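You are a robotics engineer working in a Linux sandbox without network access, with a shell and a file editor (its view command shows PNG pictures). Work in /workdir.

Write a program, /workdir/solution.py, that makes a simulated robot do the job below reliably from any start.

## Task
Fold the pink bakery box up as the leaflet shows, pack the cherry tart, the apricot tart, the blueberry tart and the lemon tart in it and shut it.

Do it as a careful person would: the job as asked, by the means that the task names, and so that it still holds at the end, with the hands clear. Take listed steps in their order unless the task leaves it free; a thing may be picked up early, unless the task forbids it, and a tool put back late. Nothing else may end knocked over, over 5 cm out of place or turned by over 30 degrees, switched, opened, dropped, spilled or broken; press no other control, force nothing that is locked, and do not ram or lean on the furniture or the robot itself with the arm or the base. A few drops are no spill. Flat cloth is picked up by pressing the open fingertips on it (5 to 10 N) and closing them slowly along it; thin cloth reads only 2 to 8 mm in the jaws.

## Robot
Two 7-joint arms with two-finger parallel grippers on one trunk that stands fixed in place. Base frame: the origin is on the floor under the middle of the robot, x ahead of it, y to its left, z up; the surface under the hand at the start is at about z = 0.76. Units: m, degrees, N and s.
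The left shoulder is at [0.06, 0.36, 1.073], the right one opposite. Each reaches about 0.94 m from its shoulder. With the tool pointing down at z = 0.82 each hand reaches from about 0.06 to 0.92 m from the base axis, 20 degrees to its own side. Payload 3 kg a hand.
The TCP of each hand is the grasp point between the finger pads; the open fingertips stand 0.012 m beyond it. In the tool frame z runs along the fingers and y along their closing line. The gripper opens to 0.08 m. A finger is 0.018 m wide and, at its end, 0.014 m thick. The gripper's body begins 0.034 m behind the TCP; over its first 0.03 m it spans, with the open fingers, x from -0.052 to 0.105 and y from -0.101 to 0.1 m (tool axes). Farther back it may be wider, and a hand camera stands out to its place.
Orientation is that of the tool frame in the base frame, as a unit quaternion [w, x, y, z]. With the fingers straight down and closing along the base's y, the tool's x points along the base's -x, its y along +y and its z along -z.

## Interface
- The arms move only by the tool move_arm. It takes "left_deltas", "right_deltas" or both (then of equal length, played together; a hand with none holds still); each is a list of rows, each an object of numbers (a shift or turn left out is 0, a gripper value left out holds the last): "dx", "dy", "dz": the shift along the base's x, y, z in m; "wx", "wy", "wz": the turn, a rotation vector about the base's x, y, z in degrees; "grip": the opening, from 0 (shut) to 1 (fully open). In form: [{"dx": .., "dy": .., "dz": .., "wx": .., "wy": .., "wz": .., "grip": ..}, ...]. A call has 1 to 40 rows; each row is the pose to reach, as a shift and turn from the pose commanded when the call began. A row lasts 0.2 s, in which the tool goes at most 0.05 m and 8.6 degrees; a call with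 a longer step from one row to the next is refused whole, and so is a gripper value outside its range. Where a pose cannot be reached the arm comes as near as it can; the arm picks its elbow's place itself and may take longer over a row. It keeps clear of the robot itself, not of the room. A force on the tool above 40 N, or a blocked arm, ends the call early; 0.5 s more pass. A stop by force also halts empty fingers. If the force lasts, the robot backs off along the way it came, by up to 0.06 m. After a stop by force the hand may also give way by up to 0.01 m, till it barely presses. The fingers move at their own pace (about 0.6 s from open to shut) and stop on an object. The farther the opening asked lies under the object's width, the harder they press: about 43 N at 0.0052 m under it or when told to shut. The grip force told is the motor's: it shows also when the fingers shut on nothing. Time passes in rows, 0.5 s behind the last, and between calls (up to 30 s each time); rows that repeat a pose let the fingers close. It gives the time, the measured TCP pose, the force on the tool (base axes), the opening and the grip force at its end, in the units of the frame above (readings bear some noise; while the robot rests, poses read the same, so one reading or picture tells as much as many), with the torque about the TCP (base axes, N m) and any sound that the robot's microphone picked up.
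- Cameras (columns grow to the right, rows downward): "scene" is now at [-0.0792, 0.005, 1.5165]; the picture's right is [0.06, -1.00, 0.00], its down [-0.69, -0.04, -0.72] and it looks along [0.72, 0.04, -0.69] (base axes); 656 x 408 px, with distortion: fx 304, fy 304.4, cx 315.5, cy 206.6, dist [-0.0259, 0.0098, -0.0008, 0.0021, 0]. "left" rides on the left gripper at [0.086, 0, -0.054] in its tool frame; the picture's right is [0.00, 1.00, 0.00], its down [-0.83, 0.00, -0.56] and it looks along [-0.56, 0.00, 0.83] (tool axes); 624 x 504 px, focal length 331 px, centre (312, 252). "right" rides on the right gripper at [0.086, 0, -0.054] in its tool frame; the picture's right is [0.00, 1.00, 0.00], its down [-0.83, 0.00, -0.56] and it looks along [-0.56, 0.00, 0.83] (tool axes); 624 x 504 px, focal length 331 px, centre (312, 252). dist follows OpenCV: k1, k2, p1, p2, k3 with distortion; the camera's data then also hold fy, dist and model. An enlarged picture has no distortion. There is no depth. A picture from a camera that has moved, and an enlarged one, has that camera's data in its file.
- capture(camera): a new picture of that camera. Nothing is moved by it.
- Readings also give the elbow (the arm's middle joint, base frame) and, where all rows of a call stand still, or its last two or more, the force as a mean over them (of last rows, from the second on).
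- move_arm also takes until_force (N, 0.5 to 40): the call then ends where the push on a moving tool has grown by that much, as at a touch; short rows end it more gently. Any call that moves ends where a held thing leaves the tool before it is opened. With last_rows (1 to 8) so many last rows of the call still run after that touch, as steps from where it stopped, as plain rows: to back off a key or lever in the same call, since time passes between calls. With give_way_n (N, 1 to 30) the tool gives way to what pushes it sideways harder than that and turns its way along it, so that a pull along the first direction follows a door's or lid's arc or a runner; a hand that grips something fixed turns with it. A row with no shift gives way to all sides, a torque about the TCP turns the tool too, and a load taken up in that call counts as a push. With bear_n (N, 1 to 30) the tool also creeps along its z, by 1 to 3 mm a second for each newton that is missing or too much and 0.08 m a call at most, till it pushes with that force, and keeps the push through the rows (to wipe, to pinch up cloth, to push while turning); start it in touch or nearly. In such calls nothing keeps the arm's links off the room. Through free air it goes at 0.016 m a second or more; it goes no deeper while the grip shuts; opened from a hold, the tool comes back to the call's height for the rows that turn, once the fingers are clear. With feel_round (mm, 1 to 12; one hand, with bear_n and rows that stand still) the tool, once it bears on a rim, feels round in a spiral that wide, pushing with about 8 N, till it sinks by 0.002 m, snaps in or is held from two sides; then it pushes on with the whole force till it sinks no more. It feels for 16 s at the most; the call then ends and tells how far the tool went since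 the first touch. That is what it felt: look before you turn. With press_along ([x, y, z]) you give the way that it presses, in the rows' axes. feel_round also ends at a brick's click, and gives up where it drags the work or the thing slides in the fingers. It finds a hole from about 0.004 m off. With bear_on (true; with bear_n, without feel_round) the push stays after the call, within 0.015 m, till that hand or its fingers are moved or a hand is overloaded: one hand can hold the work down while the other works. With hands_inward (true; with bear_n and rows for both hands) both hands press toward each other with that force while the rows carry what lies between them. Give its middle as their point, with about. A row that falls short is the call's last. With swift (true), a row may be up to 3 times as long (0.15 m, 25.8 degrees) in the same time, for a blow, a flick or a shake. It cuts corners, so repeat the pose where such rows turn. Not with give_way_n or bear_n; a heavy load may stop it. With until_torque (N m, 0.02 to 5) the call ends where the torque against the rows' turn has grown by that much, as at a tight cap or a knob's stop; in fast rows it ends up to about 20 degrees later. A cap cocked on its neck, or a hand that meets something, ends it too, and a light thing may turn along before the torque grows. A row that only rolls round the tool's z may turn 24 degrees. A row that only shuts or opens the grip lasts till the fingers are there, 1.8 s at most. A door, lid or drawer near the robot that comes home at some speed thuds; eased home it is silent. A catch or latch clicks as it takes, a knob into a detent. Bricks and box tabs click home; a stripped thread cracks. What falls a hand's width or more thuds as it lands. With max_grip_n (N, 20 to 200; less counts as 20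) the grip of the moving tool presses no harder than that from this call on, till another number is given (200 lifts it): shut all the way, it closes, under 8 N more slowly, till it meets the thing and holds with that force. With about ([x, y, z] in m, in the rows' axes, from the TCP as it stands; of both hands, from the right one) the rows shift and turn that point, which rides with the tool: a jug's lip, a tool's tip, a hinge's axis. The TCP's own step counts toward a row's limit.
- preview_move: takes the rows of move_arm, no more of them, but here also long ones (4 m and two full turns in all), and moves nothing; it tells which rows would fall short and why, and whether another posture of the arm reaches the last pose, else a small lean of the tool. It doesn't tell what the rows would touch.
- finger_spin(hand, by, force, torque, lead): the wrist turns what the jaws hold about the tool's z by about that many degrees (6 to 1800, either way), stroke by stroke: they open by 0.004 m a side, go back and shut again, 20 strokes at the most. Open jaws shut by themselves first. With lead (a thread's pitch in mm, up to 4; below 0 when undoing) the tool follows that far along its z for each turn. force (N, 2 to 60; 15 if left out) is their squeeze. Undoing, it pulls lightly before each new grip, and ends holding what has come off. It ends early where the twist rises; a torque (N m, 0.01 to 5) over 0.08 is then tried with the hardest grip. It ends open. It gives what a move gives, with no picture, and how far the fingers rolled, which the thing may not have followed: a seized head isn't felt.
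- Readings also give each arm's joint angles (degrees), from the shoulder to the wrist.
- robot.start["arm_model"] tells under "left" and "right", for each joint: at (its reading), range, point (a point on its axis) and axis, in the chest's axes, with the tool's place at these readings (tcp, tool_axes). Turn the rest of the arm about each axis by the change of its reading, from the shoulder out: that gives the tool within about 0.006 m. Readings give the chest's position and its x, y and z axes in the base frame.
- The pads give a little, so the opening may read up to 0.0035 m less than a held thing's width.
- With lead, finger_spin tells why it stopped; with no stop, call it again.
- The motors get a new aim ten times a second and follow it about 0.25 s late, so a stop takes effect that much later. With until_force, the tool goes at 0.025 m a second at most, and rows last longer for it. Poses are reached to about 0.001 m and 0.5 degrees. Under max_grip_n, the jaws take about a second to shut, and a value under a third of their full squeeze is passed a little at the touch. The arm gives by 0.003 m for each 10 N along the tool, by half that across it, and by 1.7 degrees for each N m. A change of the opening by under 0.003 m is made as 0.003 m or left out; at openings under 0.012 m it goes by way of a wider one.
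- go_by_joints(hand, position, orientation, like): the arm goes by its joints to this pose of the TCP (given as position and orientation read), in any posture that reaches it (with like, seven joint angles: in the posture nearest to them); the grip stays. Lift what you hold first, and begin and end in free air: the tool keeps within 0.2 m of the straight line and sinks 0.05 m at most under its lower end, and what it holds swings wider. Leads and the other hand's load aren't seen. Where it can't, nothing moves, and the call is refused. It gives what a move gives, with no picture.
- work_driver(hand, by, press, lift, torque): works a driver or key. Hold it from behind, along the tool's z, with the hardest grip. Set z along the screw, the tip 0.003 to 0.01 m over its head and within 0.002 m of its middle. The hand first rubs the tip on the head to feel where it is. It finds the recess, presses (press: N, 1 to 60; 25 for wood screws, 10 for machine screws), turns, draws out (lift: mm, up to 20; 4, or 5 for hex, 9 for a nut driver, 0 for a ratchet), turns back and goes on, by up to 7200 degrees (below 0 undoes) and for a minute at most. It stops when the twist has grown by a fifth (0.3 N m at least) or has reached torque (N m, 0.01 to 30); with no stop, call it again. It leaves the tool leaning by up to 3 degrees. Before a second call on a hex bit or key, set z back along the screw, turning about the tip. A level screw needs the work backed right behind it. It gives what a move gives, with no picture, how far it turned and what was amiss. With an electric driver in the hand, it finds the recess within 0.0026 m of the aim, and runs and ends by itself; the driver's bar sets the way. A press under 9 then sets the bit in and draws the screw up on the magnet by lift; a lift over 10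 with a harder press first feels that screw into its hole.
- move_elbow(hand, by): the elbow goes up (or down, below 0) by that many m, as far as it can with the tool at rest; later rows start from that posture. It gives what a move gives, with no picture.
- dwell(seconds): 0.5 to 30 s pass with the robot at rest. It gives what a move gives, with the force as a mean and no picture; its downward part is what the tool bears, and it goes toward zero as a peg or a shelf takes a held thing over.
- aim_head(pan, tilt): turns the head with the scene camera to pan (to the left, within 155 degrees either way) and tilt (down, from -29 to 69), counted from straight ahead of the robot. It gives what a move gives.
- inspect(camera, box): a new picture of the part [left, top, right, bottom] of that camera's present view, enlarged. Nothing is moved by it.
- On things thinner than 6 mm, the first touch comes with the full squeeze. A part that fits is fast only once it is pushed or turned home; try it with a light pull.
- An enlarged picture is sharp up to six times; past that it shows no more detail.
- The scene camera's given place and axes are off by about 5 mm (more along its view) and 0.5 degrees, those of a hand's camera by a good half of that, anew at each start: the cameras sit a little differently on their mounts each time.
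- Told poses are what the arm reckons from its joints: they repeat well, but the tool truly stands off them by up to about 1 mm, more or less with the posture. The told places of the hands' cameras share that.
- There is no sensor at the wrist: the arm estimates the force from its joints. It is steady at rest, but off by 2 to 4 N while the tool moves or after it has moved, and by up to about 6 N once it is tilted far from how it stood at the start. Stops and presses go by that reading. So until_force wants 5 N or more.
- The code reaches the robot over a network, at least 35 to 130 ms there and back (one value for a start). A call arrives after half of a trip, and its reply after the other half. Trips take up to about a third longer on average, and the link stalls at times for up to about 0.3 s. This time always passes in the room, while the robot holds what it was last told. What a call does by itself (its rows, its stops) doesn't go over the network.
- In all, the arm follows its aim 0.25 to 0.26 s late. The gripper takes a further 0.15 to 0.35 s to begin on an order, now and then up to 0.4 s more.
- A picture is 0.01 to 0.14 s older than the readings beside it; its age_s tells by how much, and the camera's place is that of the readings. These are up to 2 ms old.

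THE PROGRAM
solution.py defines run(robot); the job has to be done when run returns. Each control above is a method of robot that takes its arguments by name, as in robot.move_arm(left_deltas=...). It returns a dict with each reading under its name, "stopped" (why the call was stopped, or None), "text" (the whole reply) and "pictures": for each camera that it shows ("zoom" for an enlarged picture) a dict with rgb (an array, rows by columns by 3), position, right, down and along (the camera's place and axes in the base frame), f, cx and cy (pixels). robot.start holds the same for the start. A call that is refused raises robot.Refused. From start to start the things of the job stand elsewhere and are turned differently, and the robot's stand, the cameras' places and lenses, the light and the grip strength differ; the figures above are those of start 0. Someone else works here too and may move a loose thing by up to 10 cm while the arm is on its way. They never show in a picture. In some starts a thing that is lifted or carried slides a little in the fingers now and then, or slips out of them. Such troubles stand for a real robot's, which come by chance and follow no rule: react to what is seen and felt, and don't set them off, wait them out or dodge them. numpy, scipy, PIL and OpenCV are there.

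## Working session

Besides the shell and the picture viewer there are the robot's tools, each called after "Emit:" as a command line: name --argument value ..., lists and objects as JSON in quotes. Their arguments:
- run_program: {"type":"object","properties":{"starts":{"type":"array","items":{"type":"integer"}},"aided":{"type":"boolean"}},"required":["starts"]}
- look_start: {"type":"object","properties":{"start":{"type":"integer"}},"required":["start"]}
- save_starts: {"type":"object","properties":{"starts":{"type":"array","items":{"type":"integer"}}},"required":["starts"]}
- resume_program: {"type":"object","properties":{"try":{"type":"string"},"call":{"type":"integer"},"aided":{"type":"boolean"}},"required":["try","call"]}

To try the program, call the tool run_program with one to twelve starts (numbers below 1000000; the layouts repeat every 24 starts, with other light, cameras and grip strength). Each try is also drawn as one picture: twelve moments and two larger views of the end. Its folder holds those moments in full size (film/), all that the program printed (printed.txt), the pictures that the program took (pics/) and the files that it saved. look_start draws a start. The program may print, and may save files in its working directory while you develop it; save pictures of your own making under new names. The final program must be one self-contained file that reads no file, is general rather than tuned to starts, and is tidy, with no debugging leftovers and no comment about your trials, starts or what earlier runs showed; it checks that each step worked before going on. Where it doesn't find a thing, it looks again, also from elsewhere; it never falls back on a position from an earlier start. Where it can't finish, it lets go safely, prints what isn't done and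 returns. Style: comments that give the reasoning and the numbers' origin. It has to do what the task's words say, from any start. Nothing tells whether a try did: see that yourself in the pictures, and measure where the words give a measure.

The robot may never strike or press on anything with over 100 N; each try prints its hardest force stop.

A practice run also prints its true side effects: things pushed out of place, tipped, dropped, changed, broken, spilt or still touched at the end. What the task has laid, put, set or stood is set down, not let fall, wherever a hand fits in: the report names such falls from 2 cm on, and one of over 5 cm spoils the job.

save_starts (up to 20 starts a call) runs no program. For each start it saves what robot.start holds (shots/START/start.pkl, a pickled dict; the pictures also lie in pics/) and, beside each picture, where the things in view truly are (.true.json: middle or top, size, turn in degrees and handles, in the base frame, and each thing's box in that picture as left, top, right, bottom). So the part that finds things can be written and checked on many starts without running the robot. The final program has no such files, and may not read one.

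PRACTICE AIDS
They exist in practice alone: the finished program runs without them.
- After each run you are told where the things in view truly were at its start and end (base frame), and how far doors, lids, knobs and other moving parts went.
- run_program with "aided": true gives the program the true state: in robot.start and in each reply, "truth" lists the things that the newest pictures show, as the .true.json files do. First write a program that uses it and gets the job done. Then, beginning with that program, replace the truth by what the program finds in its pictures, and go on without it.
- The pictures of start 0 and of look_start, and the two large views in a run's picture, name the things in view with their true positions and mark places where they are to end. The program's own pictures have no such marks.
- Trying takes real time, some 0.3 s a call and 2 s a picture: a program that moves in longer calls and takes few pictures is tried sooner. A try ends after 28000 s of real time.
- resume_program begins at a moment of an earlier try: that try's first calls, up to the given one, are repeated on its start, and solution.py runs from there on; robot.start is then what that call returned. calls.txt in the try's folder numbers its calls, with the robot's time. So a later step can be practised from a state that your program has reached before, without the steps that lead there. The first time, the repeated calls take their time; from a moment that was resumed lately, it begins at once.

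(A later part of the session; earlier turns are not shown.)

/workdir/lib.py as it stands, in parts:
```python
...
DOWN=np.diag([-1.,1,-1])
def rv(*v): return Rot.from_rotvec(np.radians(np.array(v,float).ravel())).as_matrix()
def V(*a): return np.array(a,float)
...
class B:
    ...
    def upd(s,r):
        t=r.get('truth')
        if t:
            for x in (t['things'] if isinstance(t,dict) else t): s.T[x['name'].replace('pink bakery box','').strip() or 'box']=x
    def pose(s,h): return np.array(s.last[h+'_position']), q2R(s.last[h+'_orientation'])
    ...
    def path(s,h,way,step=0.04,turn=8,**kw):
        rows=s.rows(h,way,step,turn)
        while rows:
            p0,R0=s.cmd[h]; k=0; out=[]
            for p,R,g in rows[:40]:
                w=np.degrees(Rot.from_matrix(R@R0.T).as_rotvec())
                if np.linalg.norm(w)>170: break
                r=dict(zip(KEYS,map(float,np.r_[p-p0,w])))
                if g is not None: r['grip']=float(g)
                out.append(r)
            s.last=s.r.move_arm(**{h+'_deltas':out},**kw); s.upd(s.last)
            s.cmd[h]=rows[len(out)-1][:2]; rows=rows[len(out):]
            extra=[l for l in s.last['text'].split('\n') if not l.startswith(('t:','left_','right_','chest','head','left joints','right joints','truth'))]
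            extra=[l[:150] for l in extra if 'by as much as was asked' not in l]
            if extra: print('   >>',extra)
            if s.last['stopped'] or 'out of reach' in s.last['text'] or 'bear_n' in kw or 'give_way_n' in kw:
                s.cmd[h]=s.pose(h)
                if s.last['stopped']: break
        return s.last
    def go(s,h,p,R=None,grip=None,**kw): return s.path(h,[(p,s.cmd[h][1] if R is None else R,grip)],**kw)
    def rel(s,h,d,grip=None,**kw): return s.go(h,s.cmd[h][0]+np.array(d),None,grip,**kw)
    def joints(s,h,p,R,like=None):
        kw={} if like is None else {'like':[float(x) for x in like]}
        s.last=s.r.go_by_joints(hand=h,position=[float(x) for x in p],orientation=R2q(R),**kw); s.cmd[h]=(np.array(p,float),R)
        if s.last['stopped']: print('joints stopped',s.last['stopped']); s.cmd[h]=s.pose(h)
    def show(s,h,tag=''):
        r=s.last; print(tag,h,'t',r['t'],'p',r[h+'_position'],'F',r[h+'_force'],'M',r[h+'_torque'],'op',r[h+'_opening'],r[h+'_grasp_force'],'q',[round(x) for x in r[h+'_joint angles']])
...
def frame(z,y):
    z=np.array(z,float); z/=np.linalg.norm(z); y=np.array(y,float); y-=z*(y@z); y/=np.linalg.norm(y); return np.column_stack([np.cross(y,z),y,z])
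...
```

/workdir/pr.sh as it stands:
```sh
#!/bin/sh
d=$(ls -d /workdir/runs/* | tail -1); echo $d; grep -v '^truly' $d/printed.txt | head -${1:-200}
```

Emit:
resume_program --try "015_start0" --call 26 --aided true

```text
start 0: the program ran to its end; ended at 53 s after 22 calls; force stops 0; side effects: bakery box is still touched; bakery box left side is still touched; picture: runs/016_start0/film.png
truly, at the start (base frame, m): pink bakery box middle [0.686, -0.222, 0.761], turned 2.0 degrees; cherry tart middle [0.727, 0.36, 0.774], turned -85.0 degrees; pink bakery box inside top [0.686, -0.22, 0.763], turned 2.0 degrees; apricot tart middle [0.734, 0.272, 0.774], turned -62.0 degrees; blueberry tart middle [0.655, 0.354, 0.774], turned -39.0 degrees; lemon tart middle [0.662, 0.267, 0.774], turned -16.0 degrees; measure button middle [0.657, 0.497, 0.789], slid to -0.0 (shut 0.0, open 0.003); tin tart tray middle [0.695, 0.313, 0.766], turned -85.0 degrees; laser measure middle [0.675, 0.5, 0.773], turned 8.0 degrees; pink bakery box left back ear middle [0.566, -0.124, 0.761], turned to 0.0 degrees (shut 90.0, open 0.0); pink bakery box left side middle [0.569, -0.226, 0.761], turned to -0.0 degrees (shut 90.0, open 0.0); pink bakery box left lid wing middle [0.573, -0.023, 0.761], turned to 0.0 degrees (shut 90.0, open 0.0); pink bakery box back wall middle [0.683, -0.12, 0.761], turned to -0.0 degrees (shut 90.0, open 0.0); pink bakery box lid middle [0.679, -0.023, 0.761], turned to 0.0 degrees (shut 90.0, open 0.0); pink bakery box left front ear middle [0.573, -0.329, 0.761], turned to -0.0 degrees (shut 90.0, open 0.0); pink bakery box lid flap middle [0.676, 0.07, 0.761], turned to 0.0 degrees (shut 90.0, open 0.0)
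truly, at the end (base frame, m): pink bakery box middle [0.623, -0.197, 0.761], turned -3.0 degrees; cherry tart middle [0.727, 0.36, 0.774], turned -85.0 degrees; pink bakery box inside top [0.623, -0.196, 0.763], turned -3.0 degrees; apricot tart middle [0.734, 0.272, 0.774], turned -62.0 degrees; blueberry tart middle [0.655, 0.354, 0.774], turned -39.0 degrees; lemon tart middle [0.662, 0.267, 0.774], turned -16.0 degrees; pink bakery box back wall middle [0.627, -0.095, 0.761], turned to 0.0 degrees (shut 90.0, open 0.0); pink bakery box left back ear middle [0.511, -0.09, 0.76], turned to 0.0 degrees (shut 90.0, open 0.0); pink bakery box left side middle [0.506, -0.192, 0.76], turned to -4.1 degrees (shut 90.0, open 0.0); pink bakery box right front ear middle [0.728, -0.298, 0.787], turned to -38.2 degrees (shut 90.0, open 0.0); pink bakery box right side middle [0.714, -0.201, 0.787], turned to 90.4 degrees (shut 90.0, open 0.0); pink bakery box lid middle [0.632, 0.002, 0.762], turned to -0.0 degrees (shut 90.0, open 0.0); pink bakery box left lid wing middle [0.526, 0.01, 0.762], turned to 0.0 degrees (shut 90.0, open 0.0); pink bakery box right back ear middle [0.736, -0.107, 0.787], turned to -38.2 degrees (shut 90.0, open 0.0); pink bakery box front wall middle [0.618, -0.3, 0.762], turned to -0.0 degrees (shut 90.0, open 0.0); pink bakery box left front ear middle [0.501, -0.294, 0.76], turned to 0.0 degrees (shut 90.0, open 0.0)
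truly, parts that move: measure button slides from 0 (shut) to 3 (open) mm: -0 at the start, -0 to -0 on the way, -0 at the end; pink bakery box left back ear turns from 90 (shut) to 0 (open) degrees: 0 at the start, 0 to 0 on the way, 0 at the end; pink bakery box left side turns from 90 (shut) to 0 (open) degrees: -0 at the start, -4.1 to -0 on the way, -4.1 at the end; pink bakery box left lid wing turns from 90 (shut) to 0 (open) degrees: 0 at the start, 0 to 0 on the way, 0 at the end; pink bakery box back wall turns from 90 (shut) to 0 (open) degrees: -0 at the start, -0 to -0 on the way, 0 at the end; pink bakery box lid turns from 90 (shut) to 0 (open) degrees: 0 at the start, 0 to 0 on the way, -0 at the end; pink bakery box left front ear turns from 90 (shut) to 0 (open) degrees: -0 at the start, -0 to -0 on the way, 0 at the end; pink bakery box lid flap turns from 90 (shut) to 0 (open) degrees: 0 at the start, 0 to 0 on the way, 0 at the end
': [0.734, 0.272, 0.774], 'size': [0.05, 0.049, 0.02], 'yaw': -62.0, 'tilt': 0, 'foot_top_z': [0.764, 0.784]}, {'name': 'blueberry tart', 'centre': [0.655, 0.354, 0.774], 'size': [0.05, 0.049, 0.02], 'yaw': -39.0, 'tilt': 0, 'foot_top_z': [0.764, 0.784]}, {'name': 'lemon tart', 'centre': [0.662, 0.267, 0.774], 'size': [0.05, 0.049, 0.02], 'yaw': -16.0, 'tilt': 0, 'foot_top_z': [0.764, 0.784]}, {'name': 'pink bakery box back wall', 'centre': [0.627, -0.095, 0.761], 'moves': 'turns', 'axis': [1.0, -0.05, 0.0], 'pivot': [0.626, -0.121, 0.761], 'now': 0.0, 'shut_open': [90.0, 0.0]}, {'name': 'pink bakery box left back ear', 'centre': [0.511, -0.09, 0.76], 'handles': [[0.522, -0.069, 0.76]], 'moves': 'turns', 'axis': [1.0, -0.05, 0.07], 'pivot': [0.509, -0.119, 0.76], 'now': 0.0, 'shut_open': [90.0, 0.0]}, {'name': 'pink bakery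 box left side', 'centre': [0.506, -0.192, 0.76], 'moves': 'turns', 'axis': [0.05, 1.0, 0.0], 'pivot': [0.531, -0.193, 0.761], 'now': -4.1, 'shut_open': [90.0, 0.0]}, {'name': 'pink bakery box right front ear', 'centre': [0.728, -0.298, 0.787], 'handles': [[0.741, -0.317, 0.783]], 'moves': 'turns', 'axis': [0.01, 0.0, -1.0], 'pivot': [0.711, -0.275, 0.788], 'now': -38.2, 'shut_open': [90.0, 0.0]}, {'name': 'pink bakery box right side', 'centre': [0.714, -0.201, 0.787], 'moves': 'turns', 'axis': [-0.05, -1.0, 0.0], 'pivot': [0.714, -0.201, 0.762], 'now': 90.4, 'shut_open': [90.0, 0.0]}, {'name': 'pink bakery box lid', 'centre': [0.632, 0.002, 0.762], 'moves': 'turns', 'axis': [1.0, -0.05, 0.0], 'pivot': [0.629, -0.07, 0.762], 'now': -0.0, 'shut_open': [90.0, 0.0]}, {'name': 'pink bakery box left lid wing', 'centre': [0.526, 0.01, 0.762], 'handles': [[0.511, 0.022, 0.762]], 'moves': 'turns', 'axis': [0.05, 1.0, 0.0], 'pivot': [0.545, 0.006, 0.761], 'now': 0.0, 'shut_open': [90.0, 0.0]}, {'name': 'pink bakery box right back ear', 'centre': [0.736, -0.107, 0.787], 'handles': [[0.75, -0.09, 0.783]], 'moves': 'turns', 'axis': [-0.01, 0.0, 1.0], 'pivot': [0.717, -0.128, 0.788], 'now': -38.2, 'shut_open': [90.0, 0.0]}, {'name': 'pink bakery box front wall', 'centre': [0.618, -0.3, 0.762], 'moves': 'turns', 'axis': [-1.0, 0.05, 0.0], 'pivot': [0.619, -0.274, 0.762], 'now': -0.0, 'shut_open': [90.0, 0.0]}, {'name': 'pink bakery box left front ear', 'centre': [0.501, -0.294, 0.76], 'handles': [[0.51, -0.318, 0.76]], 'moves': 'turns', 'axis': [-1.0, 0.05, -0.07], 'pivot': [0.502, -0.265, 0.76], 'now': 0.0, 'shut_open': [90.0, 0.0]}], 'pictures': {}}
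```

```bash
cd /workdir; ./pr.sh | cut -c1-600 | head -30; tail -5 runs/016_start0/printed.txt | cut -c1-300; ls runs/016_start0/pics | grep png | tr '\n' ' '
```

```text
/workdir/runs/016_start0
 | ([0.622, -0.197, 0.761], -3.0, 0) ls=-4 rs=46
[-0.001   0.0043  0.0009]
70 [7.2, 1.9, 6.7] [-6.2, 0.6, 24.9]  | ([0.622, -0.198, 0.761], -3.0, 0) ls=-4 rs=66
90 [5.3, -1.0, 6.5] [-6.1, 0.4, 25.3]  | ([0.622, -0.198, 0.761], -3.0, 0) ls=-4 rs=89
120 [4.1, 1.2, 6.3] [-5.2, -0.5, 24.5]  | ([0.622, -0.198, 0.761], -3.0, 0) ls=-4 rs=117
140 [3.3, 0.3, 6.9] [-5.5, -0.3, 24.7]  | ([0.622, -0.198, 0.761], -3.0, 0) ls=-4 rbe=-1 rfe=-1 rs=135
160 [4.0, -0.6, 18.5] [-4.8, -0.8, 24.2]  | ([0.622, -0.198, 0.761], -3.0, 0) ls=-4 rbe=-22 rfe=-22 rs=145
170 [-1.2, -0.5, 20.6] [-4.9, -0.8, 24.3]  | ([0.622, -0.198, 0.761], -3.0, 0) ls=-4 rbe=-58 rfe=-58 rs=156
178 [-4.6, -2.2, 22.3] [-4.1, -1.1, 24.0]  | ([0.622, -0.198, 0.761], -3.0, 0) ls=-4 rbe=-77 rfe=-77 rs=161
free | ([0.623, -0.197, 0.761], -3.0, 0) ls=-4 rbe=-38 rfe=-38 rs=90
0.15 every row is in reach
0.05 right hand would fall short: row 18, 19, 20 (row 18: the arm would meet the other arm; short by 0.01 m and 0.0 degrees; no clear posture reaches the last pose from here; it does with the tool turned by [22.0, 20.0, 0.0] degrees about the base axes)
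-0.05 right hand would fall short: row 16, 17, 18, 19, 20 (row 16: the arm would meet the other arm; short by 0.007 m and 0.0 degrees; no clear posture reaches the last pose from here)
-0.15 right hand would fall short: row 11, 12, 13, 14, 15, 16, 17, 18, 19, 20 (row 11: the arm would meet the other arm; short by 0.005 m and 0.0 degrees; no clear posture reaches the last pose from here)
{'stopped': None, 'right hand would fall short': 'row 11, 12, 13, 14, 15, 16, 17, 18, 19, 20 (row 11: the arm would meet the other arm; short by 0.005 m and 0.0 degrees; no clear posture reaches the last pose from here)', 'truth': [{'name': 'pink bakery box', 'centre': [0.623, -0.197, 0.761], 'size': [0.183, 0.153, 0.003], 'yaw': -3.0, 'tilt': 0, 'foot_top_z': [0.76, 0.763]}, {'name': 'cherry tart', 'centre': [0.727, 0.36, 0.774], 'size': [0.05, 0.049, 0.02], 'yaw': -85.0, 'tilt': 0, 'foot_top_z': [0.764, 0.784]}, {'name': 'pink bakery box inside', 'top': [0.623, -0.196, 0.763], 'size': [0.156
0.15 every row is in reach
0.05 right hand would fall short: row 18, 19, 20 (row 18: the arm would meet the other arm; short by 0.01 m and 0.0 degrees; no clear posture reaches the last pose from here; it does with the tool turned by [22.0, 20.0, 0.0] degrees about the base axes)
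-0.05 right hand would fall short: row 16, 17, 18, 19, 20 (row 16: the arm would meet the other arm; short by 0.007 m and 0.0 degrees; no clear posture reaches the last pose from here)
-0.15 right hand would fall short: row 11, 12, 13, 14, 15, 16, 17, 18, 19, 20 (row 11: the arm would meet the other arm; short by 0.005 m and 0.0 degrees; no clear posture reaches the last pose from here)
{'stopped': None, 'right hand would fall short': 'row 11, 12, 13, 14, 15, 16, 17, 18, 19, 20 (row 11: the arm would meet the other arm; short by 0.005 m and 0.0 degrees; no clear posture reaches the last pose from here)', 'truth': [{'name': 'pink bakery box', 'centre': [0.623, -0.197, 0.761], 'size'
033_right.png 034_right.png 036_right.png 038_right.png 041_right.png 043_right.png 045_right.png 048_right.png 050_right.png 053_right.png 
```

```bash
cd /workdir
cat > prim.py <<'E'
def rd(x,n=3): return np.round(np.array(x,float),n).tolist()
class Job:
    def __init__(s,robot):
        s.b=B(robot); s.r=robot
    def look(s,tag='',h='right'):
        b=s.b; r=s.r.capture(camera=h); old=b.T; b.T={}; b.upd(r); new=b.T; b.T={**old,**new}
        ab=lambda k:''.join(w[0] for w in k.split()) if ' ' in k else k
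        if 'box' in new: s.fix()
        print(tag,'|',(rd(s.C[:2]),round(s.yaw,1),new['box']['tilt']) if 'box' in new else None,' '.join(f"{ab(k)}={v['now']:.0f}" for k,v in sorted(new.items()) if 'now' in v and 'measure' not in k and abs(v['now'])>0.5),'F',b.last['right_force'],b.last['left_force'],'t',b.last['t'])
    def fix(s):
        t=s.b.T['box']; s.C=V(*t['centre'][:2],0.7613); s.yaw=t['yaw']; s.Rb=rv(0,0,s.yaw)
    def W(s,u,v,w=0): return s.C+s.Rb@V(u,v,w)
    def hold(s,u,v,az=0,lean=28,grip=1,N=25,h='left'):
        b=s.b; R=s.Rb@rv(0,0,az)@rv(-lean,0,0)@rv(0,0,-90)@DOWN
        p=s.W(u,v,0.0015+0.012*np.cos(np.radians(lean))+0.009*np.sin(np.radians(lean)))-V(*(R[:,2]*0.012)[:2],0)
        b.path(h,[(p+V(0,0,0.09)-R[:,2]*0.03,R,grip),(p+V(0,0,0.008),R)])
        b.rel(h,[0,0,-0.02],until_force=6)
        b.rel(h,[0,0,-0.004],bear_n=N,bear_on=True,press_along=[0,0,-1])
    def unhold(s,h='left',back=0.1):
        b=s.b; b.cmd[h]=b.pose(h); p,R=b.cmd[h]; b.path(h,[(p+V(0,0,0.015),R),(p+V(0,0,0.08)-R[:,2]*back,R)])
    def lift(s,H,o,L,R,rise=0.036,h='right'):
        b=s.b; p=H+o*(L+0.0135+0.006)+V(0,0,0.0103)
        b.path(h,[(p+V(0,0,0.07),R,0),(p+V(0,0,0.006),R)]); b.go(h,p-V(0,0,0.001),until_force=5)
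        b.rel(h,-o*0.016,until_force=6); e=(b.pose(h)[0]-H)@o-L-0.0135
        b.rel(h,[0,0,0.0002],bear_n=10,press_along=list(-o))
        b.rel(h,[0,0,rise],step=0.001,bear_n=10,press_along=list(-o))
        print('edge',round(e,4),'in',round((b.pose(h)[0]-H)@o-L-0.0135,4))
    def over(s,H,o,L,R,top,t0=50,back=70,h='right'):
        b=s.b
        def Q(t):
            a=np.radians(t); d=np.cos(a)*o+np.sin(a)*Z; n=np.sin(a)*o-np.cos(a)*Z
            if t<=90: K=H+L*d+0.0015*n-Z*np.interp(t,[45,90],[0.002,0.009])
            else: K=H+(L-0.009)*d+0.0015*n
            return K+0.0135*o+0.012*Z,R
        b.path(h,[Q(t) for t in np.arange(t0,top,5)]+[Q(top)]*2); s.look('top',h)
        b.path(h,[Q(t) for t in np.arange(top,back,-10)]+[Q(back)]); b.rel(h,o*0.015+Z*0.04); s.look('free',h)
    def pinchfold(s,H,o,L,top=122,back=62):
        b=s.b; ax=np.cross(o,Z); R0=frame(-o*np.cos(np.radians(30))-ax*np.sin(np.radians(30)),-Z)
        P=lambda t,r=L-0.011:(H+rv(ax*t)@(o*r),rv(ax*t)@R0)
        b.go('right',[0.45,H[1]-0.05,0.95],DOWN,0.3)
        b.joints('right',P(0,0.12)[0],R0,[60,52,-20,135,-105,75,90])
        b.path('right',[P(0,0.08),P(0)],step=0.02)
        b.path('right',[(*P(0),0)]*2); print('grip',b.last['right_opening'])
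        b.path('right',[P(t) for t in np.linspace(0,top,26)]+[P(top)]); s.look('top')
        b.path('right',[P(t) for t in np.linspace(top,back,12)])
        b.path('right',[(*P(back),0.3)]*2)
        b.path('right',[P(back,0.14)],step=0.02); s.look('free')
    def ear(s,sg,ep,th=70):
        b=s.b; R=s.Rb@rv(0,0,90)@DOWN; z=0.028+0.012
        def at(u,v,g): # pusher centre, u measured inward from the side's hinge, v outward from the ear's hinge
            return s.W(sg*(0.0915-u+g/2+0.007),ep*(0.0733+v),z),R,g/0.08
        g=0.07; out=0.05*np.cos(np.radians(th))
        p=at(-out-0.018,0.04,g)
        b.path('right',[(p[0]+Z*0.05,R,p[2]),p])
        way=[at(0.04*np.sin(a)-0.010*np.cos(a),0.04*np.cos(a)+0.010*np.sin(a),g) for a in np.radians(np.arange(0,121,10))]
        b.path('right',way,step=0.01); s.look('ear120')
        q=s.W(sg*0.0905,ep*(0.0733-0.028),z)
        b.path('right',[(way[-1][0]*(1-k)+q*k,R,(1-k)*g/0.08) for k in np.linspace(0,1,8)[1:]]+[(q,R,0)]); print('op',b.last['right_opening']); s.look('shut')
        b.path('right',[(q,R,0.8),(q+Z*0.06,R)]); s.look('ear')
E
cat > mk.sh <<'E'
#!/bin/sh
cat /workdir/lib.py /workdir/prim.py "$@" > /workdir/solution.py
E
cat > ex/e12.py <<'E'
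def run(robot):
    j=Job(robot); b=j.b; j.fix(); W=j.W
    b.go('right',W(0,0,0.03),j.Rb@DOWN,0)
    b.rel('right',[0,0,-0.03],until_force=6); b.rel('right',[0,0,-0.005])
    b.rel("right",[-0.065,-0.03,0],step=0.01)
    b.rel('right',[0,0,0.08]); j.look('dragged')
    RR=j.Rb@rv(0,0,90)@DOWN
    b.go('right',W(0.15,-0.06,0.10),RR,0)
    j.hold(-0.015,0.04,45); b.show('left')
    H=W(0.0915,-0.055); o=j.Rb[:,0]
    j.lift(H,o,0.051,RR); j.over(H,o,0.051,RR,140)
    j.unhold(back=0.25); j.look()
    j.pinchfold(W(-0.0915,0),-j.Rb[:,0],0.051)
    b.joints('right',W(-0.05,-0.05,0.16),j.Rb@rv(0,0,90)@DOWN,[0,40,10,100,-10,30,-70]); j.look()
    j.hold(0.01,0.22,0); b.show('left')
    j.ear(1,-1); j.ear(-1,-1,62)
E
./mk.sh ex/e12.py
```

```text
(no output)
```

Emit:
run_program --starts '[0]' --aided true

```text
start 0: the program ran to its end; ended at 93 s after 51 calls; force stops 2, the hardest at 87 N; side effects: bakery box lid is still touched; picture: runs/017_start0/film.png
truly, at the start (base frame, m): pink bakery box middle [0.686, -0.222, 0.761], turned 2.0 degrees; cherry tart middle [0.727, 0.36, 0.774], turned -85.0 degrees; pink bakery box inside top [0.686, -0.22, 0.763], turned 2.0 degrees; apricot tart middle [0.734, 0.272, 0.774], turned -62.0 degrees; blueberry tart middle [0.655, 0.354, 0.774], turned -39.0 degrees; lemon tart middle [0.662, 0.267, 0.774], turned -16.0 degrees; measure button middle [0.657, 0.497, 0.789], slid to -0.0 (shut 0.0, open 0.003); tin tart tray middle [0.695, 0.313, 0.766], turned -85.0 degrees; laser measure middle [0.675, 0.5, 0.773], turned 8.0 degrees; pink bakery box left back ear middle [0.566, -0.124, 0.761], turned to 0.0 degrees (shut 90.0, open 0.0); pink bakery box left side middle [0.569, -0.226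, 0.761], turned to -0.0 degrees (shut 90.0, open 0.0); pink bakery box left lid wing middle [0.573, -0.023, 0.761], turned to 0.0 degrees (shut 90.0, open 0.0); pink bakery box back wall middle [0.683, -0.12, 0.761], turned to -0.0 degrees (shut 90.0, open 0.0); pink bakery box lid middle [0.679, -0.023, 0.761], turned to 0.0 degrees (shut 90.0, open 0.0); pink bakery box left front ear middle [0.573, -0.329, 0.761], turned to -0.0 degrees (shut 90.0, open 0.0); pink bakery box lid flap middle [0.676, 0.07, 0.761], turned to 0.0 degrees (shut 90.0, open 0.0)
truly, at the end (base frame, m): pink bakery box middle [0.678, -0.173, 0.762], turned -2.0 degrees; cherry tart middle [0.727, 0.36, 0.774], turned -85.0 degrees; pink bakery box inside top [0.678, -0.171, 0.764], turned -2.0 degrees; apricot tart middle [0.734, 0.272, 0.774], turned -62.0 degrees; blueberry tart middle [0.655, 0.354, 0.774], turned -39.0 degrees; lemon tart middle [0.662, 0.267, 0.774], turned -16.0 degrees; pink bakery box lid middle [0.684, 0.026, 0.761], turned to 0.0 degrees (shut 90.0, open 0.0); pink bakery box back wall middle [0.681, -0.071, 0.762], turned to 0.6 degrees (shut 90.0, open 0.0); pink bakery box left front ear middle [0.561, -0.272, 0.776], turned to -1.2 degrees (shut 90.0, open 0.0); pink bakery box left lid wing middle [0.578, 0.032, 0.762], turned to 0.3 degrees (shut 90.0, open 0.0); pink bakery box left back ear middle [0.568, -0.068, 0.774], turned to 0.0 degrees (shut 90.0, open 0.0); pink bakery box left side middle [0.565, -0.17, 0.776], turned to 31.0 degrees (shut 90.0, open 0.0); pink bakery box lid flap middle [0.687, 0.118, 0.762], turned to 0.3 degrees (shut 90.0, open 0.0); pink bakery box right lid wing middle [0.791, 0.026, 0.762], turned to 0.3 degrees (shut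 90.0, open 0.0); pink bakery box right back ear middle [0.783, -0.074, 0.785], turned to -1.0 degrees (shut 90.0, open 0.0); pink bakery box front wall middle [0.675, -0.275, 0.762], turned to -2.3 degrees (shut 90.0, open 0.0)
truly, parts that move: measure button slides from 0 (shut) to 3 (open) mm: -0 at the start, -0 to -0 on the way, -0 at the end; pink bakery box left back ear turns from 90 (shut) to 0 (open) degrees: 0 at the start, 0 to 0 on the way, 0 at the end; pink bakery box left side turns from 90 (shut) to 0 (open) degrees: -0 at the start, -0 to 74.1 on the way, 31 at the end; pink bakery box left lid wing turns from 90 (shut) to 0 (open) degrees: 0 at the start, 0 to 0.3 on the way, 0.3 at the end; pink bakery box back wall turns from 90 (shut) to 0 (open) degrees: -0 at the start, -0 to 1.2 on the way, 0.6 at the end; pink bakery box lid turns from 90 (shut) to 0 (open) degrees: 0 at the start, 0 to 0 on the way, 0 at the end; pink bakery box left front ear turns from 90 (shut) to 0 (open) degrees: -0 at the start, -1.9 to -0 on the way, -1.2 at the end; pink bakery box lid flap turns from 90 (shut) to 0 (open) degrees: 0 at the start, 0 to 0.3 on the way, 0.3 at the end
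 ([0.631, -0.25], -2.0, 0) rbe=-2 rfe=-2 rs=135 F [6.2, 0.0, 6.9] [-6.5, 2.4, 24.4] t 35.1
free | ([0.632, -0.25], -2.0, 0) rbe=-1 rfe=-1 rs=70 F [-0.3, 2.6, 2.2] [-6.0, 1.9, 24.5] t 39.5
 | ([0.631, -0.248], -2.0, 0) rbe=-1 rfe=-1 rs=70 F [1.7, 3.0, 3.2] [-2.0, -1.2, 1.5] t 42.2
grip 0.0029
   >> ['right hand out of reach, approached as far as the arm can: row 17 (row 17: the arm would meet the other arm; short by 0.002 m and 3.0 degrees)']
top | ([0.632, -0.248], -2.0, 0) ls=74 rs=70 F [-0.7, 0.6, 4.3] [-1.0, -0.6, 2.4] t 57.9
   >> ['right hand out of reach, approached as far as the arm can: row 1 (row 1: the arm would meet the other arm; short by 0.005 m and 8.0 degrees)']
free | ([0.647, -0.246], 0.0, 0) ls=37 rs=70 F [2.5, -1.4, 2.3] [-0.6, -1.1, 1.0] t 61.8
 | ([0.647, -0.246], 0.0, 0) ls=37 rbe=-1 rfe=-1 rs=70 F [1.4, -0.5, 2.4] [-1.7, -1.4, 0.7] t 65.7
   >> ['stops so far: 1, the hardest at 87 N', 'stopped in row 10 (left hand): the force on the tool passed its limit at 87 N (the readings are from after the stop); the commanded pose is now the me']
   >> ['stops so far: 1, the hardest at 87 N']
   >> ['stops so far: 1, the hardest at 87 N']
 left t 70.6 p [0.657, -0.0168, 0.7774] F [-7.5, 2.1, 22.0] M [0.02, -0.02, -0.34] op 0.0799 0.1 q [2, 54, 31, 97, 1, 23, -72]
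   >> ['stops so far: 1, the hardest at 87 N']
   >> ['stops so far: 2, the hardest at 87 N', 'stopped in row 15 (right hand): the force on the tool passed its limit at 40 N (the readings are from after the stop); the commanded pose is now the m']
ear120 | ([0.634, -0.23], -3.0, 1) bw=1 fw=-2 iw=1 rfe=61 rs=78 wt=1 F [-0.6, 1.4, 2.5] [-0.1, 0.5, 3.7] t 76.6
   >> ['stops so far: 2, the hardest at 87 N']
op 0.0052
shut | ([0.635, -0.221], -2.0, 1) bw=1 fw=-3 rbe=-1 rfe=172 rs=91 wt=1 F [2.2, -4.4, 4.3] [-0.8, 1.0, 3.7] t 79.0
   >> ['stops so far: 2, the hardest at 87 N']
ear | ([0.635, -0.221], -2.0, 1) bw=1 fw=-3 rbe=-1 rfe=95 rs=68 wt=1 F [1.6, -0.5, 3.5] [-0.3, -0.1, 2.4] t 81.8
   >> ['stops so far: 2, the hardest at 87 N']
   >> ['stops so far: 2, the hardest at 87 N']
ear120 | ([0.642, -0.208], -3.0, 0) fw=-2 iw=1 lfe=-1 ls=32 wt=1 F [-0.7, -3.2, 5.1] [0.6, 0.6, 3.3] t 88.2
   >> ['stops so far: 2, the hardest at 87 N']
op 0.0
shut | ([0.68, -0.172], -1.0, 0) fw=-2 lfe=-1 ls=32 rbe=-1 F [-1.4, -3.7, 3.6] [-0.1, 1.5, 3.5] t 90.6
   >> ['stops so far: 2, the hardest at 87 N']
ear | ([0.678, -0.173], -2.0, 1) bw=1 fw=-2 lfe=-1 ls=31 rbe=-1 F [1.8, -0.6, 2.9] [-0.5, 0.7, 2.3] t 92.6
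```

View /workdir/runs/017_start0/film.png

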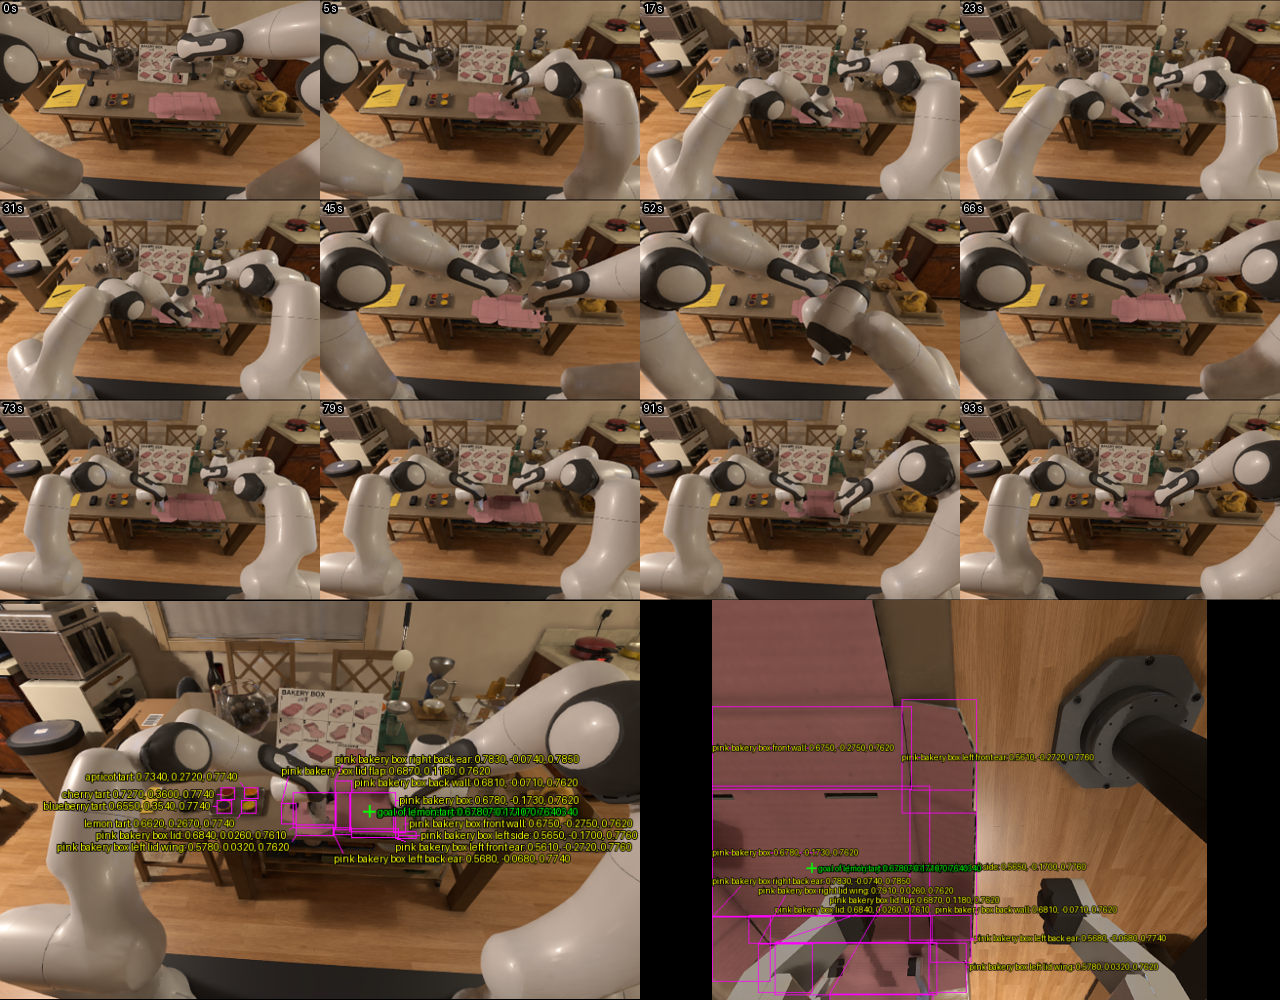

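```bash
cd /workdir; sed -n 1,40p runs/017_start0/calls.txt | cut -c1-170; ./pr.sh 4 | cut -c1-250; ls runs/017_start0/film
```

```text
1 2.4 s move_arm
2 4.1 s move_arm
3 5.1 s move_arm
4 7.3 s move_arm
5 8.4 s move_arm
6 8.5 s capture
7 11.3 s move_arm
8 15.6 s move_arm
9 17.1 s move_arm
10 17.9 s move_arm
11 19.3 s move_arm
12 20.6 s move_arm
13 21.8 s move_arm
14 22.7 s move_arm
15 30.5 s move_arm
16 35.1 s move_arm
17 35.3 s capture
18 37.7 s move_arm
19 39.5 s move_arm
20 39.6 s capture
21 42.2 s move_arm
22 42.4 s capture
23 45.4 s move_arm
24 49.8 s go_by_joints
25 51.5 s move_arm
26 52.8 s move_arm
27 57.9 s move_arm
28 58.0 s capture
29 58.9 s move_arm
30 60.1 s move_arm
31 61.8 s move_arm
32 61.9 s capture
33 65.7 s go_by_joints
34 65.8 s capture
35 68.7 s move_arm
36 69.8 s move_arm
37 70.6 s move_arm
38 73.0 s move_arm
39 76.6 s move_arm
40 76.7 s capture
/workdir/runs/017_start0
dragged | ([0.632, -0.247], -2.0, 0)  F [2.2, 0.8, 1.3] [-0.4, -0.6, 0.8] t 8.4
 left t 17.9 p [0.6153, -0.203, 0.7776] F [-4.4, 2.8, 15.7] M [0.24, -0.26, -0.38] op 0.0799 0.2 q [38, 59, 7, 83, -18, 10, 10]
edge -0.0002 in -0.0173
top | ([0.631, -0.25], -2.0, 0) rbe=-2 rfe=-2 rs=135 F [6.2, 0.0, 6.9] [-6.5, 2.4, 24.4] t 35.1
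00_0s.png
01_5s.png
02_17s.png
03_23s.png
04_31s.png
05_45s.png
06_52s.png
07_66s.png
08_73s.png
09_79s.png
10_91s.png
11_93s.png
```

```bash
cd /workdir; cat > ex/e13.py <<'E'
def run(robot):
    j=Job(robot); b=j.b; j.fix(); W=j.W
    f=lambda:print([l for l in b.last['text'].split('\n') if not l.startswith(('left_','chest','head','truth','right_joint','right_elb'))],[k for k in b.last if not k.startswith(('left_','right_'))])
    b.go('right',W(0,0,0.03),j.Rb@DOWN,0); print(b.cmd['right'][0]); f()
    b.rel('right',[0,0,-0.03],until_force=6); f()
    b.rel('right',[0,0,0]);f()
    b.rel('right',[0,0,-0.001],bear_n=25,bear_on=True,press_along=[0,0,-1]); f()
    b.last=robot.dwell(seconds=3); b.show('right')
    b.rel('right',[0,0,0.03]); f()
E
./mk.sh ex/e13.py
```

```text
(no output)
```

Emit:
run_program --starts '[0]' --aided true

```text
start 0: the program ran to its end; ended at 11 s after 6 calls; force stops 0; side effects: none; picture: runs/018_start0/film.png
truly, at the start (base frame, m): pink bakery box middle [0.686, -0.222, 0.761], turned 2.0 degrees; cherry tart middle [0.727, 0.36, 0.774], turned -85.0 degrees; pink bakery box inside top [0.686, -0.22, 0.763], turned 2.0 degrees; apricot tart middle [0.734, 0.272, 0.774], turned -62.0 degrees; blueberry tart middle [0.655, 0.354, 0.774], turned -39.0 degrees; lemon tart middle [0.662, 0.267, 0.774], turned -16.0 degrees; measure button middle [0.657, 0.497, 0.789], slid to -0.0 (shut 0.0, open 0.003); tin tart tray middle [0.695, 0.313, 0.766], turned -85.0 degrees; laser measure middle [0.675, 0.5, 0.773], turned 8.0 degrees; pink bakery box left back ear middle [0.566, -0.124, 0.761], turned to 0.0 degrees (shut 90.0, open 0.0); pink bakery box left side middle [0.569, -0.226, 0.761], turned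 to -0.0 degrees (shut 90.0, open 0.0); pink bakery box left lid wing middle [0.573, -0.023, 0.761], turned to 0.0 degrees (shut 90.0, open 0.0); pink bakery box back wall middle [0.683, -0.12, 0.761], turned to -0.0 degrees (shut 90.0, open 0.0); pink bakery box lid middle [0.679, -0.023, 0.761], turned to 0.0 degrees (shut 90.0, open 0.0); pink bakery box left front ear middle [0.573, -0.329, 0.761], turned to -0.0 degrees (shut 90.0, open 0.0); pink bakery box lid flap middle [0.676, 0.07, 0.761], turned to 0.0 degrees (shut 90.0, open 0.0)
truly, at the end (base frame, m): pink bakery box middle [0.687, -0.222, 0.762], turned 2.0 degrees; cherry tart middle [0.727, 0.36, 0.774], turned -85.0 degrees; pink bakery box inside top [0.687, -0.22, 0.763], turned 2.0 degrees; apricot tart middle [0.734, 0.272, 0.774], turned -62.0 degrees; blueberry tart middle [0.655, 0.354, 0.774], turned -39.0 degrees; lemon tart middle [0.662, 0.267, 0.774], turned -16.0 degrees; pink bakery box front wall middle [0.691, -0.324, 0.762], turned to 0.0 degrees (shut 90.0, open 0.0); pink bakery box back wall middle [0.684, -0.119, 0.762], turned to -0.0 degrees (shut 90.0, open 0.0); pink bakery box left side middle [0.57, -0.226, 0.762], turned to 0.0 degrees (shut 90.0, open 0.0); pink bakery box right side middle [0.804, -0.217, 0.762], turned to 0.0 degrees (shut 90.0, open 0.0); pink bakery box wall top middle [0.692, -0.353, 0.762], turned to -0.0 degrees (shut 90.0, open 0.0); pink bakery box left back ear middle [0.567, -0.124, 0.762], turned to 0.0 degrees (shut 90.0, open 0.0); pink bakery box left front ear middle [0.574, -0.328, 0.762], turned to 0.0 degrees (shut 90.0, open 0.0); pink bakery box right back ear middle [0.8, -0.116, 0.762], turned to 0.0 degrees (shut 90.0, open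 0.0); pink bakery box right front ear middle [0.808, -0.32, 0.762], turned to 0.0 degrees (shut 90.0, open 0.0); pink bakery box inner wall middle [0.693, -0.381, 0.762], turned to -0.0 degrees (shut 90.0, open 0.0)
truly, parts that move: measure button slides from 0 (shut) to 3 (open) mm: -0 at the start, -0 to -0 on the way, -0 at the end; pink bakery box left back ear turns from 90 (shut) to 0 (open) degrees: 0 at the start, 0 to 0 on the way, 0 at the end; pink bakery box left side turns from 90 (shut) to 0 (open) degrees: -0 at the start, -0 to -0 on the way, 0 at the end; pink bakery box left lid wing turns from 90 (shut) to 0 (open) degrees: 0 at the start, 0 to 0 on the way, 0 at the end; pink bakery box back wall turns from 90 (shut) to 0 (open) degrees: -0 at the start, -0 to -0 on the way, -0 at the end; pink bakery box lid turns from 90 (shut) to 0 (open) degrees: 0 at the start, 0 to 0 on the way, 0 at the end; pink bakery box left front ear turns from 90 (shut) to 0 (open) degrees: -0 at the start, -0 to -0 on the way, 0 at the end; pink bakery box lid flap turns from 90 (shut) to 0 (open) degrees: 0 at the start, 0 to 0 on the way, 0 at the end
', 'right_force: [1.5, 0.1, 3.9]', 'right_torque: [-0.21, 0.05, -0.25]', 'right_opening: 0.0', 'right_grasp_force: 31.5', "right joints allow a turn about the tool's z of: [140.0, -250.0]"] ['stopped', 'text', 't', "right joints allow a turn about the tool's z of", 'chest position', 'chest axes', 'head pan, tilt', 'truth', 'pictures']
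['t: 4.1', 'right_position: [0.6867, -0.222, 0.7745]', 'right_orientation: [-0.001, -0.019, 1.0, -0.002]', 'right_force: [0.1, 0.4, 4.5]', 'right_torque: [-0.19, -0.19, 0.0]', 'right_opening: 0.0', 'right_grasp_force: 30.9', "right joints allow a turn about the tool's z of: [140.0, -250.0]", "stopped in row 1 (right hand): the force on the tool changed by as much as was asked; the commanded pose now lies on the row's line, as far along as the tool got"] ['stopped', 'text', 't', "right joints allow a turn about the tool's z of", 'chest position', 'chest axes', 'head pan, tilt', 'stopped in row 1 (right hand)', 'truth', 'pictures']
['t: 5.1', 'right_position: [0.6867, -0.222, 0.7745]', 'right_orientation: [0.0, -0.019, 1.0, -0.002]', 'right_force: [-0.2, 0.4, 4.4]', 'right_mean force: [-0.15, 0.41, 4.42]', 'right_torque: [-0.18, -0.17, -0.02]', 'right_opening: 0.0', 'right_grasp_force: 31.2', "right joints allow a turn about the tool's z of: [140.0, -250.0]"] ['stopped', 'text', 't', "right joints allow a turn about the tool's z of", 'chest position', 'chest axes', 'head pan, tilt', 'truth', 'pictures']
['t: 6.0', 'right_position: [0.6868, -0.2218, 0.7744]', 'right_orientation: [0.001, -0.019, 1.0, -0.001]', 'right_force: [-5.6, -0.8, 17.8]', 'right_still pressing with: 25', 'right_torque: [-0.18, 0.07, -0.03]', 'right_opening: 0.0', 'right_grasp_force: 31.5', "right joints allow a turn about the tool's z of: [140.0, -250.0]"] ['stopped', 'text', 't', "right joints allow a turn about the tool's z of", 'chest position', 'chest axes', 'head pan, tilt', 'truth', 'pictures']
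 right t 9.6 p [0.687, -0.2218, 0.7743] F [-6.8, -1.3, 24.8] M [-0.22, 0.1, -0.05] op 0.0 31.2 q [12, 42, 0, 104, -1, 34, 11]
['t: 10.6', 'right_position: [0.6859, -0.2221, 0.7937]', 'right_orientation: [0.0, -0.019, 1.0, -0.002]', 'right_force: [0.6, -0.8, 2.9]', 'right_torque: [-0.04, 0.07, -0.14]', 'right_opening: 0.0', 'right_grasp_force: 30.9', "right joints allow a turn about the tool's z of: [140.0, -250.0]"] ['stopped', 'text', 't', "right joints allow a turn about the tool's z of", 'chest position', 'chest axes', 'head pan, tilt', 'truth', 'pictures']
```

```bash
cd /workdir; python3 - <<'E'
s=open('prim.py').read()
s=s.replace("""        b=s.b; b.cmd[h]=b.pose(h); p,R=b.cmd[h]; b.path(h,[(p+V(0,0,0.015),R),(p+V(0,0,0.08)-R[:,2]*back,R)])""",
"""        b=s.b; b.rel(h,[0,0,0.025],step=0.008); b.cmd[h]=b.pose(h); p,R=b.cmd[h]; b.go(h,p+V(0,0,0.05)-R[:,2]*back)
    def park(s,h='left'):
        sg=1 if h=='left' else -1
        s.b.go(h,[0.5,sg*0.3,1.0],rv(0,0,-sg*60)@DOWN); s.b.cmd[h]=s.b.pose(h)""")
s=s.replace("(p+V(0,0,0.008),R)])\n        b.rel(h,[0,0,-0.02],until_force=6)","(p+V(0,0,0.03),R),(p+V(0,0,0.018),R),(p+V(0,0,0.012),R)])\n        b.rel(h,[0,0,-0.025],until_force=6)")
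s=s.replace("(p+V(0,0,0.006),R)]); b.go(h,p-V(0,0,0.001),until_force=5)","(p+V(0,0,0.03),R),(p+V(0,0,0.016),R),(p+V(0,0,0.008),R)]); b.cmd[h]=b.pose(h); b.go(h,p-V(0,0,0.001),R,until_force=5)")
s=s.replace("b.rel(h,o*0.015+Z*0.04); s.look('free',h)","b.rel(h,o*0.015+Z*0.04); b.cmd[h]=b.pose(h); s.look('free',h)")
open('prim.py','w').write(s)
s=open('lib.py').read()
s=s.replace("if 'by as much as was asked' not in l]","if 'by as much as was asked' not in l and not l.startswith('stops so far')]")
open('lib.py','w').write(s)
s=open('ex/e12.py').read()
s=s.replace("j.unhold(back=0.25); j.look()","j.unhold(); j.park(); j.look()").replace("b.rel('right',[0,0,0.08]); j.look('dragged')","b.rel('right',[0,0,0.08]); b.cmd['right']=b.pose('right'); j.look('dragged')")
s+="    j.unhold(back=0.02); j.look(); j.hold(0.01,0.235,0)\n    j.ear(1,1); j.ear(-1,1,62)\n    j.unhold(back=0.02); j.look()\n"
open('ex/e12.py','w').write(s)
E
./mk.sh ex/e12.py
```

```text
(no output)
```

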